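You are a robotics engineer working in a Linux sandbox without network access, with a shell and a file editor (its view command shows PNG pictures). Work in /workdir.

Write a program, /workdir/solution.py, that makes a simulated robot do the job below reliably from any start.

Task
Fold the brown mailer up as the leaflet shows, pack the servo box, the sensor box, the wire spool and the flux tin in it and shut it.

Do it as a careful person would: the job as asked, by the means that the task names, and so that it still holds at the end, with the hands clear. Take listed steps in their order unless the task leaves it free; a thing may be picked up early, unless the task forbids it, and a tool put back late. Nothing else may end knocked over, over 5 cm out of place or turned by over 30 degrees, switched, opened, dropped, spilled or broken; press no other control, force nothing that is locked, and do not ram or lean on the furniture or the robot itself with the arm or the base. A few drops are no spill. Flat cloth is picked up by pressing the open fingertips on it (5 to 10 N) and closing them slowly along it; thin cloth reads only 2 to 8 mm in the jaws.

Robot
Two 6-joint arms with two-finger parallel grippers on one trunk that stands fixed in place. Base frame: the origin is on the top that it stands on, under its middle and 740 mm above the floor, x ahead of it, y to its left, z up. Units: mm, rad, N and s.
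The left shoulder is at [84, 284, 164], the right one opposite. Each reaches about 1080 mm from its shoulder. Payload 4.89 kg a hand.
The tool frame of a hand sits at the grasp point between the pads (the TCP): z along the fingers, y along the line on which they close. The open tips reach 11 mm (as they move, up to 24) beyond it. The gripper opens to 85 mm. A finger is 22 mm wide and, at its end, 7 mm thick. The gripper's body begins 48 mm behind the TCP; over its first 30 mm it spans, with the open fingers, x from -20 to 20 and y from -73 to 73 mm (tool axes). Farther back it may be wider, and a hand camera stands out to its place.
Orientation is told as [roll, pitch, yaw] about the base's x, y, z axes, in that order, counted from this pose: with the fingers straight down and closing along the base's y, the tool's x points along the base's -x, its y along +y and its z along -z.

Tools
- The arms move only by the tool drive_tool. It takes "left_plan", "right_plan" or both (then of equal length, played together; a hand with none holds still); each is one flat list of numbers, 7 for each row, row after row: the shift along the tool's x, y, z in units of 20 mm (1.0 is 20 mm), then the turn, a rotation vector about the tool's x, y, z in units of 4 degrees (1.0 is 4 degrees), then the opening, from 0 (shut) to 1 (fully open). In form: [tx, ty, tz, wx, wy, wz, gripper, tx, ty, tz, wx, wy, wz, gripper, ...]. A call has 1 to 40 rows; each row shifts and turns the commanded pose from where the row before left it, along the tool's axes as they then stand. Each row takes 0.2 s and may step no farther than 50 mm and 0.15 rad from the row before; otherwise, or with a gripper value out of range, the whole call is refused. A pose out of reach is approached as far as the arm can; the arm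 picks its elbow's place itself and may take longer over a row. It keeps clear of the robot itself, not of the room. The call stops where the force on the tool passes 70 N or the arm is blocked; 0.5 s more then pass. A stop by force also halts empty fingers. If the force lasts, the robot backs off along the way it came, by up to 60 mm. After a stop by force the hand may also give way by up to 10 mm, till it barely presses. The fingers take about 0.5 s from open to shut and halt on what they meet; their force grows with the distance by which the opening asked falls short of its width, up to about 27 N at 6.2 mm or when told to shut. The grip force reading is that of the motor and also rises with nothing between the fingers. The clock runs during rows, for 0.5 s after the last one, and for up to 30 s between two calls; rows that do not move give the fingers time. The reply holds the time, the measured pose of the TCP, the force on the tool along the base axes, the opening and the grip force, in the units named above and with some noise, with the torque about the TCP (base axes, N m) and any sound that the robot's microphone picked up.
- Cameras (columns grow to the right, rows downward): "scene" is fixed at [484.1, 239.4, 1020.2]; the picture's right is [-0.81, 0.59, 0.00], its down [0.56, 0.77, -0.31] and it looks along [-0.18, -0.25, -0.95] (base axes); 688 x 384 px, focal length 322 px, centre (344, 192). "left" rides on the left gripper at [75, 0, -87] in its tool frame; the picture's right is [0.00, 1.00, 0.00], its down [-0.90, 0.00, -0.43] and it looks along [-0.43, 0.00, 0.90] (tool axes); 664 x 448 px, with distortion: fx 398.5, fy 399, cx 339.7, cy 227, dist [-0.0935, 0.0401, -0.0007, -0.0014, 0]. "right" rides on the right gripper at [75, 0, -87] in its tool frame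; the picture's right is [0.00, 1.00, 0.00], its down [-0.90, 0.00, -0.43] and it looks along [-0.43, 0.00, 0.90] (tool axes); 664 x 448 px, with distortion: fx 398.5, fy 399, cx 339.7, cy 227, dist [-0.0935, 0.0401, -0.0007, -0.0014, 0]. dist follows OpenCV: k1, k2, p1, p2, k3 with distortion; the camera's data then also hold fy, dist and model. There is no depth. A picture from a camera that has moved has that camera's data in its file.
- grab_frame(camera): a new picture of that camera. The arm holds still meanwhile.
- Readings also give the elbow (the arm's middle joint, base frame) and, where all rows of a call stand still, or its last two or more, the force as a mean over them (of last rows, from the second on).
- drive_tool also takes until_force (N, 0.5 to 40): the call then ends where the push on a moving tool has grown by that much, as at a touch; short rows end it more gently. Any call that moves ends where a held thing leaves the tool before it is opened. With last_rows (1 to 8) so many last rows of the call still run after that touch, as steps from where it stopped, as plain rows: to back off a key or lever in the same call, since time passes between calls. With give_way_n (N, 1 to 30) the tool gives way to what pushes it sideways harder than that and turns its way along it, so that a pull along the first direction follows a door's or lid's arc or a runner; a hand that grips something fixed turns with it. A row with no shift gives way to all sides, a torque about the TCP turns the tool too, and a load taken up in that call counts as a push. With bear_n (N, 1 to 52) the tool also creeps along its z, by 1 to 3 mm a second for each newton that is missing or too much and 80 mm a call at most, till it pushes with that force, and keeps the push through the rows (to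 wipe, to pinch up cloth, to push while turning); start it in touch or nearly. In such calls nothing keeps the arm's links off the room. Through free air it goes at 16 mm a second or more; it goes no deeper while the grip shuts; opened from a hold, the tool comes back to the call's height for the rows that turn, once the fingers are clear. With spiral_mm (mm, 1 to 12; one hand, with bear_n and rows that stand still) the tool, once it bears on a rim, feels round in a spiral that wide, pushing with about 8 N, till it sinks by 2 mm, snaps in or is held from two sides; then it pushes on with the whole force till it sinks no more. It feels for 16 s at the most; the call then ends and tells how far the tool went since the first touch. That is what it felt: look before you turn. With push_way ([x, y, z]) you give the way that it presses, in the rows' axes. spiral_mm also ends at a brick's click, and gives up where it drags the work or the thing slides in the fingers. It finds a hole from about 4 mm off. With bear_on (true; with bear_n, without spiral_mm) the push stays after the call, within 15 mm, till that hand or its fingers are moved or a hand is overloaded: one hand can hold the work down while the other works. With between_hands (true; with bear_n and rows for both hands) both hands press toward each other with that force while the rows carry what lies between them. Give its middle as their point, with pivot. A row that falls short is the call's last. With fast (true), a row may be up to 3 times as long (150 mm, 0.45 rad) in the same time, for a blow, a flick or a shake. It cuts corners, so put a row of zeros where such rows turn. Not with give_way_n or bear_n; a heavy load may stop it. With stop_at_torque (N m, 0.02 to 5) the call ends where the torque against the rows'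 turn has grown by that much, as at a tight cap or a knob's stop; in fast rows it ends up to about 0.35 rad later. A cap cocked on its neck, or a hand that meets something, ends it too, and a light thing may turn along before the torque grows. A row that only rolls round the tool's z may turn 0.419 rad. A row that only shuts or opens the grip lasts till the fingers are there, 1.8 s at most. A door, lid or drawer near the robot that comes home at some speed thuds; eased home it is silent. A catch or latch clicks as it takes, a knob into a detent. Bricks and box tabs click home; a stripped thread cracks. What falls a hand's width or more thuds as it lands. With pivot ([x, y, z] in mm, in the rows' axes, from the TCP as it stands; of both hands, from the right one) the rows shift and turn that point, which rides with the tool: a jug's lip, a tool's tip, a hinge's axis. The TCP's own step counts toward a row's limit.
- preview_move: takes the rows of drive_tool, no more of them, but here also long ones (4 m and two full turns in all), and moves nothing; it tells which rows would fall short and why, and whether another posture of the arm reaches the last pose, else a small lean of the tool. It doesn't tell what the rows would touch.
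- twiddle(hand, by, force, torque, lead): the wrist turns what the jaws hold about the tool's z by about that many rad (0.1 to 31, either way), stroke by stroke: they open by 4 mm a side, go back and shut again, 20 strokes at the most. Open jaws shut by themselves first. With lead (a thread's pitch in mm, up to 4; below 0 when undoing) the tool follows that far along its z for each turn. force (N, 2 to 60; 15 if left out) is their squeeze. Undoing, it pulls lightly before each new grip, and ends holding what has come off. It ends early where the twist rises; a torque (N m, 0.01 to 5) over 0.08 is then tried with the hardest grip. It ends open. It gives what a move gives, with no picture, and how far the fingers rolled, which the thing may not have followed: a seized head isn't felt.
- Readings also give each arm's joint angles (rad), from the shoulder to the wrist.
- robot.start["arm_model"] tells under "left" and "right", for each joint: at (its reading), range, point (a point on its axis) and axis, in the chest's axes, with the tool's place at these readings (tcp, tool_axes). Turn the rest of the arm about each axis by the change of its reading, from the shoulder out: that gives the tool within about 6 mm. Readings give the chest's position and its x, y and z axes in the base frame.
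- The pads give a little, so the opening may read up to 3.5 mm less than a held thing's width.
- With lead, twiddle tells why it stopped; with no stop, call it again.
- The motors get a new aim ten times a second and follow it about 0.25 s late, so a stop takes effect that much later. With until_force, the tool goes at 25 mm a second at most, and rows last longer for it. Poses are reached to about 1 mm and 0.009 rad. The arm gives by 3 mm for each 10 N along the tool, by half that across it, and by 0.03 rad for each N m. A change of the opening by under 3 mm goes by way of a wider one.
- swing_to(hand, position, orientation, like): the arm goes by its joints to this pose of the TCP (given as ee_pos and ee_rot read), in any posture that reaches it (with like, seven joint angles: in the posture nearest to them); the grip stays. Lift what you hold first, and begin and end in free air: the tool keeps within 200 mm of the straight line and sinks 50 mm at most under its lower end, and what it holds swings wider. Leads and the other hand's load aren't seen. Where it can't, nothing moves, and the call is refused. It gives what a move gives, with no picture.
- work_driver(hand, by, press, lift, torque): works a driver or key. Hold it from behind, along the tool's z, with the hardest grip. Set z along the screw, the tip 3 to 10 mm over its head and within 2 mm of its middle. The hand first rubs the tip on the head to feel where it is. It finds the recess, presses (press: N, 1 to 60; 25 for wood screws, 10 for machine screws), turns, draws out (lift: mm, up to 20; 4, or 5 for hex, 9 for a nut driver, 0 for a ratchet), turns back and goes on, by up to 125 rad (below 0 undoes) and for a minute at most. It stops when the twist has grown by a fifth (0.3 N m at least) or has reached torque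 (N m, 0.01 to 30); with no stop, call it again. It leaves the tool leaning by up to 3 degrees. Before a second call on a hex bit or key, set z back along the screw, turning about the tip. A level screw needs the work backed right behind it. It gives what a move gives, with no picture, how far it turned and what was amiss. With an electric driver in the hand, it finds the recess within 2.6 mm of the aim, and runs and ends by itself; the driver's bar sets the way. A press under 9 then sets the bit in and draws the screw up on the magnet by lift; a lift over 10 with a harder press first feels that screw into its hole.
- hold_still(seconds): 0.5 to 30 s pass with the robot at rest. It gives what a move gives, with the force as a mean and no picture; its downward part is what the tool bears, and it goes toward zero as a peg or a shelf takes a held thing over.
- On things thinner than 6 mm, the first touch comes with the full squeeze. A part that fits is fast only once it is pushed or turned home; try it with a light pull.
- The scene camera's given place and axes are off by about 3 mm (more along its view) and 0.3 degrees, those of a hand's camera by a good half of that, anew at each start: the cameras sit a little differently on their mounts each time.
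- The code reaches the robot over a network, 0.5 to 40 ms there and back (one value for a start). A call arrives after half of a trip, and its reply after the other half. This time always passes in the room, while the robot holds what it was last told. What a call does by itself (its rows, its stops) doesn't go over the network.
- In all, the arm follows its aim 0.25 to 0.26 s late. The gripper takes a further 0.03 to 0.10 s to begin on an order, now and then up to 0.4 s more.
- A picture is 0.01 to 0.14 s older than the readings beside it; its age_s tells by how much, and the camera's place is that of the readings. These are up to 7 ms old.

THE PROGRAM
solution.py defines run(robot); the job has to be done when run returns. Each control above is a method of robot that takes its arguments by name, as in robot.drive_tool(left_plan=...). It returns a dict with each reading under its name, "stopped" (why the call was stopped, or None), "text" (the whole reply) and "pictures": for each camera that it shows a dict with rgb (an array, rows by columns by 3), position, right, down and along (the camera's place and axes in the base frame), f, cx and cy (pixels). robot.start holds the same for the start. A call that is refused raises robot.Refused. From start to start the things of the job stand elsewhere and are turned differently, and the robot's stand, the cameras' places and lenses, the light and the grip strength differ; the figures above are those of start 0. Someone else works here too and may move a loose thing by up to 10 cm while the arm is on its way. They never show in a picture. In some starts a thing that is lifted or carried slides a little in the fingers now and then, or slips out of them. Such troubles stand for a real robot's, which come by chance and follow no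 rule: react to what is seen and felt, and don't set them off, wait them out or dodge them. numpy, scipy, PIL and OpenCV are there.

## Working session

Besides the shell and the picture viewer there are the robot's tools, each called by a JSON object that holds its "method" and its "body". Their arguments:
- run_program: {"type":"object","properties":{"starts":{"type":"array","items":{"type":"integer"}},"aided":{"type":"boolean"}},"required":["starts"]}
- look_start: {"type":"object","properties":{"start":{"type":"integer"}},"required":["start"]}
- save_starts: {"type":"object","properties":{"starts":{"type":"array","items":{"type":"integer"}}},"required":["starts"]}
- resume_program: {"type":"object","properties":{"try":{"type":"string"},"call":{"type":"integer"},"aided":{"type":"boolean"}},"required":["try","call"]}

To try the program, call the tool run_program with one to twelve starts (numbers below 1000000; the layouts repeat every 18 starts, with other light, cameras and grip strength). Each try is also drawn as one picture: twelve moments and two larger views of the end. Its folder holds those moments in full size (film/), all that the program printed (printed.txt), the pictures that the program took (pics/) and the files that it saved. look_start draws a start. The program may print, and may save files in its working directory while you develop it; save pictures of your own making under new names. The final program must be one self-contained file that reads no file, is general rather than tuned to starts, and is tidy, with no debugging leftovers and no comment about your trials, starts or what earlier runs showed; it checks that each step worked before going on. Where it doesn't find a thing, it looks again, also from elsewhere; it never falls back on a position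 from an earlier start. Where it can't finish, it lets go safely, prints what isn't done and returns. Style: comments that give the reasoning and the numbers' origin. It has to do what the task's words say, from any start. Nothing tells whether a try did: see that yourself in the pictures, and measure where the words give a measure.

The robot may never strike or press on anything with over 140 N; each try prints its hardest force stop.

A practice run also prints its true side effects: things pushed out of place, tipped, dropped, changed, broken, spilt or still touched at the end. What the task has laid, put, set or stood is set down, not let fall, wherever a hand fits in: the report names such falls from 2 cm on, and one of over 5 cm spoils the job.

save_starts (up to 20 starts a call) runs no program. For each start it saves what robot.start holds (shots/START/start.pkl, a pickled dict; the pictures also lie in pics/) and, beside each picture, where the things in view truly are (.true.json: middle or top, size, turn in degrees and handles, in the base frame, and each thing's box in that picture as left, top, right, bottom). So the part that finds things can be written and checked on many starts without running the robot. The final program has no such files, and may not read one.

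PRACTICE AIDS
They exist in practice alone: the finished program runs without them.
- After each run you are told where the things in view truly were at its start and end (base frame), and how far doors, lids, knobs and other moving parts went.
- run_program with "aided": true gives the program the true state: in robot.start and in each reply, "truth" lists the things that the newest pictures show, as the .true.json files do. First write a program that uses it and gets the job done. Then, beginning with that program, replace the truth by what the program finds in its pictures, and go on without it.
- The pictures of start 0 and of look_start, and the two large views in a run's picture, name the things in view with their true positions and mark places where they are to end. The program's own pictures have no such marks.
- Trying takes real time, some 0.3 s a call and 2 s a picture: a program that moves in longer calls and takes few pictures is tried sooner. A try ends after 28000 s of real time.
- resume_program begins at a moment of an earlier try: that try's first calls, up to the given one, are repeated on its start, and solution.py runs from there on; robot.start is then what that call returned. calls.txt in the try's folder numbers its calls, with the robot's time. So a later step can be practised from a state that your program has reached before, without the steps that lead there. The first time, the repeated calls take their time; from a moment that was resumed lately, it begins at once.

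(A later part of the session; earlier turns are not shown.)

```bash
cd /workdir && ls -la src dev && cat build.sh && wc -c src/*.py
```

```text
dev:
total 208
drwxr-xr-x 2 agent agent 4096 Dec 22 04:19 .
drwxr-xr-x 9 agent agent 4096 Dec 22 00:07 ..
-rw-r--r-- 1 agent agent 4291 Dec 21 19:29 base0.py
-rw-r--r-- 1 agent agent 1607 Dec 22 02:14 c1.py
-rw-r--r-- 1 agent agent 1712 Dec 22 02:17 c2.py
-rw-r--r-- 1 agent agent 1480 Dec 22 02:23 c3.py
-rw-r--r-- 1 agent agent 1020 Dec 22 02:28 c4.py
-rw-r--r-- 1 agent agent 1105 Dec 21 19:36 chk1.py
-rw-r--r-- 1 agent agent  769 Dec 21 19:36 chk2.py
-rw-r--r-- 1 agent agent 2275 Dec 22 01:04 draw.py
-rw-r--r-- 1 agent agent 1133 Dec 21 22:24 dry.py
-rw-r--r-- 1 agent agent 3604 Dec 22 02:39 dry2.py
-rw-r--r-- 1 agent agent  888 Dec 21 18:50 e1.py
-rw-r--r-- 1 agent agent  741 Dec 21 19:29 e10.py
-rw-r--r-- 1 agent agent 1050 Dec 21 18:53 e2.py
-rw-r--r-- 1 agent agent 1157 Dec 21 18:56 e3.py
-rw-r--r-- 1 agent agent 1376 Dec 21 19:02 e4.py
-rw-r--r-- 1 agent agent 1171 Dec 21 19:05 e5.py
-rw-r--r-- 1 agent agent  822 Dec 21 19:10 e6.py
-rw-r--r-- 1 agent agent 1624 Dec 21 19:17 e7.py
-rw-r--r-- 1 agent agent 1372 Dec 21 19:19 e8.py
-rw-r--r-- 1 agent agent 1075 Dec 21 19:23 e9.py
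-rw-r--r-- 1 agent agent 2152 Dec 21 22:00 f1.py
-rw-r--r-- 1 agent agent  472 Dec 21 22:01 f2.py
-rw-r--r-- 1 agent agent  500 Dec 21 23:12 f3.py
-rw-r--r-- 1 agent agent  887 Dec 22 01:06 f4.py
-rw-r--r-- 1 agent agent  587 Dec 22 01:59 f5.py
-rw-r--r-- 1 agent agent 1294 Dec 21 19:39 fake.py
-rw-r--r-- 1 agent agent  951 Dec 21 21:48 frac.py
-rw-r--r-- 1 agent agent 7583 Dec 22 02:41 h.py
-rw-r--r-- 1 agent agent 1581 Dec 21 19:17 kin.py
-rw-r--r-- 1 agent agent 6134 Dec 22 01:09 p1.py
-rw-r--r-- 1 agent agent 1925 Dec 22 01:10 p2.py
-rw-r--r-- 1 agent agent  828 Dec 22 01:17 p3.py
-rw-r--r-- 1 agent agent 3845 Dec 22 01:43 p4.py
-rw-r--r-- 1 agent agent 3579 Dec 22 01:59 p5.py
-rw-r--r-- 1 agent agent 2378 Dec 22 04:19 rp.py
-rw-r--r-- 1 agent agent  314 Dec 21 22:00 sub.py
-rw-r--r-- 1 agent agent 1552 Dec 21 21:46 t1.py
-rw-r--r-- 1 agent agent  475 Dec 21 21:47 t2.py
-rw-r--r-- 1 agent agent  935 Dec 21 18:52 v1.py
-rw-r--r-- 1 agent agent 1037 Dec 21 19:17 v2.py
-rw-r--r-- 1 agent agent 1373 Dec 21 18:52 viz.py
-rw-r--r-- 1 agent agent 1789 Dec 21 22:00 why.py
-rw-r--r-- 1 agent agent 6290 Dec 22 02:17 x0.py
-rw-r--r-- 1 agent agent  308 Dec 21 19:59 x1.py
-rw-r--r-- 1 agent agent 1303 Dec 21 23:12 x2.py
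-rw-r--r-- 1 agent agent 2207 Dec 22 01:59 x3.py

src:
total 184
drwxr-xr-x 2 agent agent  4096 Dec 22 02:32 .
drwxr-xr-x 9 agent agent  4096 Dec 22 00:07 ..
-rw-r--r-- 1 agent agent  1543 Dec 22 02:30 10_math.py
-rw-r--r-- 1 agent agent  7251 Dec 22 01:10 20_arm.py
-rw-r--r-- 1 agent agent  6486 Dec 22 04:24 30_mailer.py
-rw-r--r-- 1 agent agent  5906 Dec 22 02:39 40_plan.py
-rw-r--r-- 1 agent agent  5180 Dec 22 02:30 50_robot.py
-rw-r--r-- 1 agent agent  5092 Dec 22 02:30 52_view.py
-rw-r--r-- 1 agent agent  6901 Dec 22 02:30 54_room.py
-rw-r--r-- 1 agent agent 14871 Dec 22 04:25 56_fit.py
-rw-r--r-- 1 agent agent  6515 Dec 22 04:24 58_things.py
-rw-r--r-- 1 agent agent 33803 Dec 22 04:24 60_moves.py
-rw-r--r-- 1 agent agent  4577 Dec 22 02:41 65_places.py
-rw-r--r-- 1 agent agent  4531 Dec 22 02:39 70_bench.py
-rw-r--r-- 1 agent agent 12976 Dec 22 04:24 72_look.py
-rw-r--r-- 1 agent agent 19314 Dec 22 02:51 74_work.py
-rw-r--r-- 1 agent agent 12028 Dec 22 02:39 80_job.py
#!/bin/sh
# build.sh            -> final single file
# build.sh STOP_T OVERRIDE [extra.py] -> with the logging harness
cd /workdir
if [ -n "$1" ]; then (cat src/*.py; echo "STOP_T,OVERRIDE,RUN=$1,$2,None"; cat dev/h.py; [ -n "$3" ] && cat dev/$3) > solution.py
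else cat src/*.py > solution.py; fi; python3 -m py_compile solution.py
  1543 src/10_math.py
  7251 src/20_arm.py
  6486 src/30_mailer.py
  5906 src/40_plan.py
  5180 src/50_robot.py
  5092 src/52_view.py
  6901 src/54_room.py
 14871 src/56_fit.py
  6515 src/58_things.py
 33803 src/60_moves.py
  4577 src/65_places.py
  4531 src/70_bench.py
 12976 src/72_look.py
 19314 src/74_work.py
 12028 src/80_job.py
146974 total
```

```bash
cd /workdir && cat src/30_mailer.py src/56_fit.py
```

```text
# ---------------------------------------------------------------------------- the mailer
class Slab:
    """A convex outline in the x-y plane of a frame, so thick to either side."""

    def __init__(self, origin, axes, outline, half):
        self.origin, self.axes, self.half = np.asarray(origin, float), axes, half
        self.outline = np.asarray(outline, float)
        edges = np.roll(self.outline, -1, 0) - self.outline
        normals = unit(edges[:, ::-1] * [1, -1])
        if normals[0] @ (self.outline[0] - self.outline.mean(0)) < 0:
            normals = -normals
        self.normals, self.offsets = normals, _dot(normals, self.outline)
        facing = np.vstack([axes[:, 2], normals @ axes[:, :2].T])
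        self.planes = np.column_stack([facing, facing @ self.origin + np.r_[0, self.offsets]])

    def at(self, x, y, z=0.0):
        return self.origin + self.axes @ [x, y, z]

    def corners(self, z=0.0):
        return self.origin + self.outline @ self.axes[:, :2].T + z * self.axes[:, 2]

    def grown(self, by):
        return Slab(self.origin, self.axes, self.outline + by * (self.normals + np.roll(self.normals, 1, 0)), self.half + by)

    def distance(self, points):
        heights = self.planes[:, :3] @ points.reshape(-1, 3).T - self.planes[:, 3:]
        beside, above = heights[1:].max(0), np.abs(heights[0]) - self.half
        outside = np.sqrt(np.maximum(beside, 0) ** 2 + np.maximum(above, 0) ** 2)
        return (outside + np.minimum(np.maximum(beside, above), 0)).reshape(points.shape[:-1])


def rectangle(x0, x1, y0, y1):
    return [(x0, y0), (x1, y0), (x1, y1), (x0, y1)]


def slab_gap(slabs, centres, radii):
    distance = np.full(centres.shape[:-1], 1e3)
    for slab in slabs:
        distance = np.minimum(distance, slab.distance(centres))
    return (distance - radii).min(-1)


# The blank, as measured in the hand cameras' pictures. Its frame has the origin under the
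# middle of the floor panel, x along the long side and y toward the lid.
CARD = 3.0
WALL_Y, SIDE_X, EAR_X, WING_X = 56.4, 93.2, 90.0, 82.0
WALL_HEIGHT = 58.1
LID_Y, TUCK_Y, TUCK_END = 114.4, 224.1, 277.0
TOP_X, INNER_X, INNER_END = 151.3, 158.2, 214.0
DOUBLE_WALL_X = SIDE_X - (INNER_X - TOP_X) / 2
BOX_HEIGHT = WALL_HEIGHT + CARD
SIDES = (1, -1)


def _panels():
    """name: (parent, a point of its crease, the way it points from there, outline)."""
    tuck = [(78, TUCK_Y), (78, 255), (75, 266), (67, 274), (56, TUCK_END)]
    panels = {
        "floor": (None, (0, 0), (0, 1), rectangle(-SIDE_X, SIDE_X, -WALL_Y, WALL_Y)),
        "front": ("floor", (0, -WALL_Y), (0, -1), rectangle(-EAR_X, EAR_X, -WALL_Y - WALL_HEIGHT, -WALL_Y)),
        "back": ("floor", (0, WALL_Y), (0, 1), rectangle(-EAR_X, EAR_X, WALL_Y, LID_Y)),
        "lid": ("back", (0, LID_Y), (0, 1), rectangle(-83, 83, LID_Y, TUCK_Y)),
        "tuck": ("lid", (0, TUCK_Y), (0, 1), tuck + [(-x, y) for x, y in tuck[::-1]]),
    }
    ear = np.array([(EAR_X, 60), (141.5, 60), (141.5, 97), (117, 111), (EAR_X, 112)])
    wing = np.array([(WING_X, 116), (100, 123), (110, 131), (120, 143), (132, 165), (132, 202), (WING_X, 219)])
    inner = np.array([(INNER_X, -54), (INNER_END, -51), (INNER_END, 51), (INNER_X, 54)])
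    for s in SIDES:
        flip = np.array([s, 1])
        panels["front ear", s] = ("front", (s * EAR_X, -86), (s, 0), ear * flip * [1, -1])
        panels["back ear", s] = ("back", (s * EAR_X, 86), (s, 0), ear * flip)
        panels["wing", s] = ("lid", (s * WING_X, 180), (s, 0), wing * flip)
        panels["outer", s] = ("floor", (s * SIDE_X, 0), (s, 0), rectangle(SIDE_X, TOP_X, -58, 58) * flip)
        panels["top", s] = (("outer", s), (s * TOP_X, 0), (s, 0), rectangle(TOP_X, INNER_X, -54, 54) * flip)
        panels["inner", s] = (("top", s), (s * INNER_X, 0), (s, 0), inner * flip)
    return panels


PANELS = _panels()
FLAT = {name: 0.0 for name in PANELS}


def fold_up(folds, origin=np.zeros(3), axes=np.eye(3)):
    """The panels as slabs for these crease angles. Each slab keeps the flat blank's x and y
    as its own coordinates, and its z points out of the card's inner face."""
    slabs = {}
    for name, (parent, crease, way, outline) in PANELS.items():
        if parent is None:
            slabs[name] = Slab(origin + axes[:, 2] * CARD / 2, axes, outline, CARD / 2)
        else:
            R = slabs[parent].axes @ turn((way[1], -way[0], 0), folds[name])
            slabs[name] = Slab(slabs[parent].at(*crease) - R @ [*crease, 0], R, outline, CARD / 2)
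    return slabs


def double_wall(s):
    return [(name, s) for name in ("outer", "top", "inner", "front ear", "back ear")]


def latched(folds, s):
    """A side flap that is rolled in but not caught springs out to about 50 degrees."""
    return folds["outer", s] > 78


def shut(folds):
    """So does a lid whose tuck flap is not in."""
    return folds["lid"] > 78


def held_fast(folds):
    """The creases that are kept at a right angle by the box itself."""
    if shut(folds):
        return list(PANELS)[1:]
    return [name for s in SIDES if latched(folds, s) for name in double_wall(s)]


def rim_points(folds):
    """Points along the outlines of all panels, in the mailer's frame."""
    points = []
    for slab in fold_up(folds).values():
        corners = slab.corners()
        for a, b in zip(corners, np.roll(corners, -1, 0)):
            points += list(np.linspace(a, b, int(length(b - a) / 40) + 1, endpoint=False))
    return np.array(points)


def placed(places, points):
    """Points of the mailer's frame in the base frame, for an array of places (x, y, yaw)."""
    axes = Rotation.from_rotvec(np.radians(places[:, 2:]) * EZ).as_matrix()
    return places[:, None] * [1, 1, 0] + points @ np.swapaxes(axes, 1, 2), axes


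class Mailer:
    """Where the mailer stands on the table, and how far each crease is folded."""

    def __init__(self, x, y, yaw, folds=FLAT):
        self.origin, self.yaw, self.folds = np.array([x, y, 0.0]), wrap(yaw), dict(folds)
        self.place, self.axes = np.array([x, y, self.yaw]), turn(EZ, yaw)

    def moved(self, x, y, yaw):
        return Mailer(x, y, yaw, self.folds)

    def folded(self, changes):
        return Mailer(*self.origin[:2], self.yaw, {**self.folds, **changes})

    def slabs(self):
        return fold_up(self.folds, self.origin, self.axes)

    def to_base(self, p, R):
        return self.origin + p @ self.axes.T, self.axes @ R

    def from_base(self, p):
        return (p - self.origin) @ self.axes


# ---------------------------------------------------------------------------- fitting the mailer
# A state is x, y, one angle for each panel (that of the floor is the mailer's yaw), and for each
# camera the shift and the turn by which it sits otherwise on its mount than it is thought to.
NAMES = list(PANELS)
SLOT = {name: 2 + i for i, name in enumerate(NAMES)}
SHAPE = 2 + len(NAMES)
CAMERA_SLOTS = {camera: SHAPE + 6 * i + np.arange(6) for i, camera in enumerate(HANDS + ("scene",))}
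CREASE_AXES = np.array([EZ if parent is None else (way[1], -way[0], 0) for parent, _, way, _ in PANELS.values()])
LABEL_CORNER = np.array([-220, -120])


def state_of(mailer):
    return np.r_[mailer.place, [mailer.folds[name] for name in NAMES[1:]], np.zeros(18)]


def mailer_of(state):
    return Mailer(*state[:3], {**FLAT, **dict(zip(NAMES[1:], state[3:]))})


def spreads(place, creases, hand_cameras=0.1, special=()):
    """Standard deviations for a state. Cameras are rated against the scene camera's 3 mm and 0.3 degrees."""
    spread = np.r_[place, place, place / 2.5, np.full(SHAPE - 3, creases),
                   np.outer([hand_cameras, hand_cameras, 1], [3, 3, 3, 0.3, 0.3, 0.3]).ravel()]
    for name, value in dict(special).items():
        spread[SLOT[name]] = value
    return spread


def panel_frames(states):
    """The origins and axes that fold_up gives the panels, for an array of states."""
    axes = Rotation.from_rotvec((np.radians(states[:, 2:SHAPE, None]) * CREASE_AXES).reshape(-1, 3)).as_matrix()
    axes = axes.reshape(len(states), len(NAMES), 3, 3)
    origins = np.full(axes.shape[:3], CARD / 2)
    origins[:, 0, :2] = states[:, :2]
    for i, (parent, crease, _, _) in enumerate(PANELS.values()):
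        if parent:
            j = NAMES.index(parent)
            axes[:, i] = axes[:, j] @ axes[:, i]
            origins[:, i] = origins[:, j] + (axes[:, j] - axes[:, i]) @ [*crease, 0]
    return origins, axes


def _labels():
    """Which panel each square mm of the blank belongs to."""
    points = np.stack(np.meshgrid(*[np.arange(n) + 0.5 for n in (440, 402)], [0], indexing="ij"), -1)[:, :, 0]
    points += [*LABEL_CORNER, CARD / 2]
    labels = np.full(points.shape[:2], -1, np.int8)
    for i, slab in enumerate(fold_up(FLAT).values()):
        labels[slab.distance(points) < 0] = i
    return labels


LABELS = _labels()


def label_at(x, y):
    return LABELS[(x - LABEL_CORNER[0]).clip(0, 439).astype(int), (y - LABEL_CORNER[1]).clip(0, 401).astype(int)]


class Spots:
    """Points on the panels, each with a way along its rim and one out over it."""

    def __init__(self, rows):
        rows = np.array(rows, float)
        self.panel, self.cut = rows[:, 0].astype(int), rows[:, 7] > 0
        self.vectors = np.dstack([rows[:, 1:7].reshape(-1, 3, 2), np.zeros((len(rows), 3))])
        self.first = np.searchsorted(self.panel, np.arange(len(NAMES) + 1))

    def placed(self, origins, axes):
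        """The points, both their ways and their panels' normals, for arrays of panel frames."""
        vectors = np.concatenate([self.vectors[a:b] @ np.swapaxes(axes[:, i, None], -1, -2)
                                  for i, (a, b) in enumerate(zip(self.first, self.first[1:]))], 1)
        return origins[:, self.panel] + vectors[:, :, 0], vectors[:, :, 1], vectors[:, :, 2], axes[..., 2][:, self.panel]


def _rim_spots(spacing):
    rows = []
    for i, (name, slab) in enumerate(fold_up(FLAT).items()):
        kin = [NAMES.index(other) for other in NAMES if PANELS[other][0] == name or PANELS[name][0] == other]
        for a, b, out in zip(slab.outline, np.roll(slab.outline, -1, 0), slab.normals):
            count = max(round(length(b - a) / spacing), 1)
            for x, y in a + np.outer((np.arange(count) + 0.5) / count, b - a):
                notch, tab = name == "front" and abs(x) < 14 and y < -100, abs(x) > INNER_END - 1 and 15 < abs(y) < 45
                if not notch and not tab:
                    rows.append((i, x, y, *unit(b - a), *out, label_at(*([x, y] + 1.5 * out)) not in kin))
    return Spots(rows)


def _face_spots(spacing):
    grid = np.array(list(itertools.product(np.arange(-210, 211, spacing), np.arange(-105, 277, spacing))), float)
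    return Spots([(i, x, y, 1, 0, 0, 1, 0) for i in range(len(NAMES)) for x, y in grid[label_at(*grid.T) == i]])


RIMS, FACES = _rim_spots(13.0), _face_spots(20)


class Sighting:
    """How the rims lie before an eye, for arrays of panel frames: the outermost line of each, the way
    across it, and whether it shows against the room (clear) or as a cut edge against other card (inner)."""

    def __init__(self, eye, origins, axes):
        points, along, out, normals = RIMS.placed(origins, axes)
        rays = points - eye
        self.range = length(rays)
        across = np.cross(along, rays / self.range[..., None])
        self.weight = length(across)
        self.across = across * (np.where(_dot(across, out) < 0, -1, 1) / (self.weight + 1e-9))[..., None]
        facing = _dot(normals, self.across)
        self.corner = points + normals * (CARD / 2 * np.sign(facing))[..., None]
        self.cut_width = CARD * np.abs(facing) * (_dot(out, rays) < 0)
        # What would a ray meet that just misses the rim?
        probes = (self.corner + 3.5 * self.across - eye).astype(np.float32)
        seen_from = np.einsum("bpi,bpij->jbp", eye - origins, axes).astype(np.float32)[:, :, None]
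        ways = probes @ np.transpose(axes, (3, 0, 2, 1)).astype(np.float32)
        with np.errstate(divide="ignore", invalid="ignore"):
            share = np.nan_to_num(-seen_from[2] / ways[2]).clip(-9, 9)
        met = (label_at(*(seen_from[:2] + share * ways[:2])) == np.arange(len(NAMES))) & (share > 0)
        behind = (np.where(met, share, np.inf).min(-1) - 1) * self.range
        self.clear = np.isinf(behind)
        self.inner = ~self.clear & (behind > -3) & RIMS.cut


def face_evidence(views, origins, axes):
    """How much of the card, in spots, lies on brown and how much on other colours."""
    points, _, _, normals = FACES.placed(origins, axes)
    on_brown = off_brown = 0
    for view in views:
        brown, _, free = view.read_card(points)
        seen = free * np.abs(_dot(normals, unit(points - view.eye)))
        on_brown, off_brown = on_brown + _dot(seen, brown), off_brown + _dot(seen, 1 - brown)
    return on_brown, off_brown


def stray_share(views, state):
    on_brown, off_brown = face_evidence(views, *panel_frames(state[None]))
    return off_brown[0] / (on_brown[0] + off_brown[0] + 10)


def likeness(views, states, reach=3.5):
    """Scores of states: each rim counts for them where it shows within this reach, and against them where it does not."""
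    frames = panel_frames(states)
    total = -1.5 * face_evidence(views, *frames)[1]
    for view in views:
        seen = Sighting(view.eye, *frames)
        inside, outside, middle = [view.read_card(seen.corner + by[..., None] * seen.across)
                                   for by in (np.array(-reach), np.array(reach), -seen.cut_width / 2)]
        signs = seen.clear * (inside[0] - outside[0] - 0.35) + seen.inner * (ramp(middle[1], 0.03, 0.13) - 0.4)
        total += (signs * seen.weight * np.minimum(inside[2], outside[2])).sum(1)
    return total


class Rims:
    """The rim spots for one state, and how they move for a unit of each of its numbers."""
    ERROR = 3.0  # mm for one spot; the errors along a rim go together, so it is set well above the scatter

    def __init__(self, state):
        origins, axes = panel_frames(state + 0.01 * np.eye(SHAPE + 1, len(state), -1))
        points = RIMS.placed(origins, axes)[0]
        self.frames, self.points, self.motions = (origins[:1], axes[:1]), points[0], (points[1:] - points[0]) / 0.01

    def slopes(self, camera, eye, axes, across):
        """How far each spot seems to move across its rim for a unit of each number of the state."""
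        slopes = np.zeros((SHAPE + 18, len(across)))
        slopes[:SHAPE] = _dot(self.motions, across)
        slopes[CAMERA_SLOTS[camera]] = -np.vstack([axes @ across.T, np.radians(axes @ np.cross(self.points - eye, across).T)])
        return slopes

    def promise(self, camera, eye, axes, shown):
        """The information that a picture from there would bring, if it showed these spots."""
        seen = Sighting(eye, *self.frames)
        slopes = self.slopes(camera, eye, axes, seen.across[0])
        return slopes * (shown * seen.weight[0] * (seen.clear[0] + 0.25 * seen.inner[0]) / self.ERROR ** 2) @ slopes.T

    def measure(self, view, reach):
        """The normal equations that pull the spots onto the nearest edges in a picture, and
        how much of the outline was found there and how much should have been."""
        seen = Sighting(view.eye, *self.frames)
        use = np.flatnonzero(seen.clear[0] | seen.inner[0])
        clear, across, pixel = seen.clear[0, use], seen.across[0, use], np.median(seen.range) / view.focal[0]
        step = max(0.5, pixel / 2)
        offsets = np.arange(-3 - int(1.5 * reach / step), 4 + int(1.5 * reach / step)) * step
        middle = seen.corner[0, use] - across * (~clear * seen.cut_width[0, use] / 2)[:, None]
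        brown, contrast, free = view.read_card(middle[:, None] + offsets[:, None] * across[:, None])
        signs, offsets = np.where(clear[:, None], brown[:, :-4] - brown[:, 4:], np.sqrt(contrast[:, 2:-2] / 0.2)), offsets[2:-2]
        peak = (signs * np.exp(-0.5 * (offsets / (1.5 * reach)) ** 2)).argmax(1)
        height = signs[np.arange(len(use)), peak]
        near = np.maximum(signs - 0.7 * height[:, None], 0) * (np.abs(offsets - offsets[peak, None]) < 4.1 * step)
        miss = near @ offsets / (near.sum(1) + 1e-9)
        shown = seen.weight[0, use] * (free.min(1) > 0.9)
        trust = ramp(height, 0.4, 0.65) / (1 + (miss / (0.6 * reach)) ** 2)
        weight = shown * trust * np.where(clear, 1, 0.4) / (self.ERROR ** 2 + (2 * pixel) ** 2)
        slopes = self.slopes(view.camera, view.eye, view.axes, seen.across[0])[:, use]
        return (slopes * weight @ slopes.T, slopes @ (weight * miss),
                (shown * clear) @ np.column_stack([ramp(height, 0.3, 0.5), np.ones(len(use))]))


Fit = collections.namedtuple("Fit", "state information sigma match")


def sigmas(information):
    return np.sqrt(np.diag(np.linalg.inv(information)))


def refined(views, state, expected, spread, reaches=(6, 4, 2.5, 2)):
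    """Gauss-Newton steps against a prior. A fit's match is the share of its outline that the pictures bear out."""
    for reach in reaches:
        rims = Rims(state)
        matrix, pull, found = map(sum, zip(*[rims.measure(view.corrected(state[CAMERA_SLOTS[view.camera]]), reach) for view in views]))
        matrix = matrix + np.diag(spread ** -2.0)
        state = state + np.linalg.solve(matrix, pull + (expected - state) / spread ** 2)
    return Fit(state, matrix, sigmas(matrix), (found[0] + 3) / (found[1] + 3))


def scanned(views, state, name, limits):
    """The state with the best angle for one crease; a panel that hangs on it may turn along or keep its direction."""
    slot, options = SLOT[name], []
    child = [SLOT[other] for other in NAMES if PANELS[other][0] == name and PANELS[other][2] == PANELS[name][2]]
    lever = length(Rims(state).motions[slot]).max()  # mm for a degree
    for angle in np.r_[state[slot], np.arange(limits[name][0], limits[name][1] + 1, 5 / lever)]:
        options.append(state.copy())
        options[-1][slot] = angle
        if child and NAMES[child[0] - 2] in limits and abs(angle - state[slot]) < 25:
            options.append(options[-1].copy())
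            options[-1][child] -= angle - state[slot]
    options = np.array(options)
    return options[np.argmax(likeness(views, options) - 0.01 * length(options - state))]


def fitted(views, guesses, limits, spread):
    """The best fit that starts from one of some guessed states. The creases in limits are searched over
    their whole ranges, all else only within the prior's spread."""
    fits = []
    for guess in guesses:
        fast = [SLOT[name] for name in held_fast(mailer_of(guess).folds)]
        loose = [name for name in NAMES if name in limits and SLOT[name] not in fast]
        guess, own_spread = guess.copy(), spread.copy()
        guess[fast], own_spread[fast] = 90, 0.05
        state = guess.copy()
        state[:3] = refined(views, guess, guess, spreads(spread[0], 0.01), (8, 5)).state[:3]
        for name in loose * min(len(loose), 2):
            state = scanned(views, state, name, limits)
        searched = np.isin(np.arange(len(state)), [SLOT[name] for name in loose])
        fits.append(refined(views, state, np.where(searched, state, guess), own_spread))
    return fits[np.argmax(likeness(views, np.array([fit.state for fit in fits]), 2.5))]


def borne_out(views, fit, match):
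    return fit.match > match and stray_share(views, fit.state) < 0.15


def refitted(views, wider_views, fit, guesses, limits, spread):
    """A fit that the pictures do not bear out is weighed against two others: that a panel of the long
    chain was knocked, and that someone has moved the mailer. They have to be clearly better."""
    knocked = {name: fit.state[SLOT[name]] + np.array([-28, 20]) for name in ("back", "lid", "tuck")}
    loose, far = spread.copy(), np.r_[10, 10, 4, spread[3:]]
    loose[[SLOT[name] for name in knocked]] = 12
    fits = [fit, fitted(views, [fit.state], {**knocked, **limits}, loose),
            fitted(views, [relocated(wider_views, guess, 120, 24) for guess in guesses[:2]], limits, far)]
    scores = likeness(wider_views, np.array([fit.state for fit in fits]), 4.5)
    return fits[np.argmax(np.where([True] + [other.match > 0.62 for other in fits[1:]], scores - [0, 4, 6], -np.inf))]


def relocated(views, state, reach, swivel):
    """The state at the place, within so many mm and degrees, where the mailer best fits the pictures."""
    def states(places):
        return np.column_stack([places, np.tile(state[3:], (len(places), 1))])

    steps = np.arange(-reach, reach + 1, 12.0)
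    places = state[:3] + np.array(list(itertools.product(steps, steps, np.arange(-swivel, swivel + 1, 8.0))))
    spots = FACES.placed(*panel_frames(states(np.zeros((1, 3)))))[0][0, ::2]
    scores = np.zeros(len(places))
    for some, view in itertools.product(np.array_split(np.arange(len(places)), len(places) // 500 + 1), views):
        scores[some] += view.read((view.brown - 0.7) * view.free, placed(places[some], spots)[0]).sum(1)
    starts = []
    for _ in range(3):
        starts.append(places[scores.argmax()])
        scores[length((places - starts[-1]) * [1, 1, 2]) < 30] = -np.inf
    return states(max((climb(lambda p: likeness(views, states(p), 7.0), start, (6, 6, 3), 2) for start in starts),
                      key=lambda found: found[1])[0][None])[0]
```

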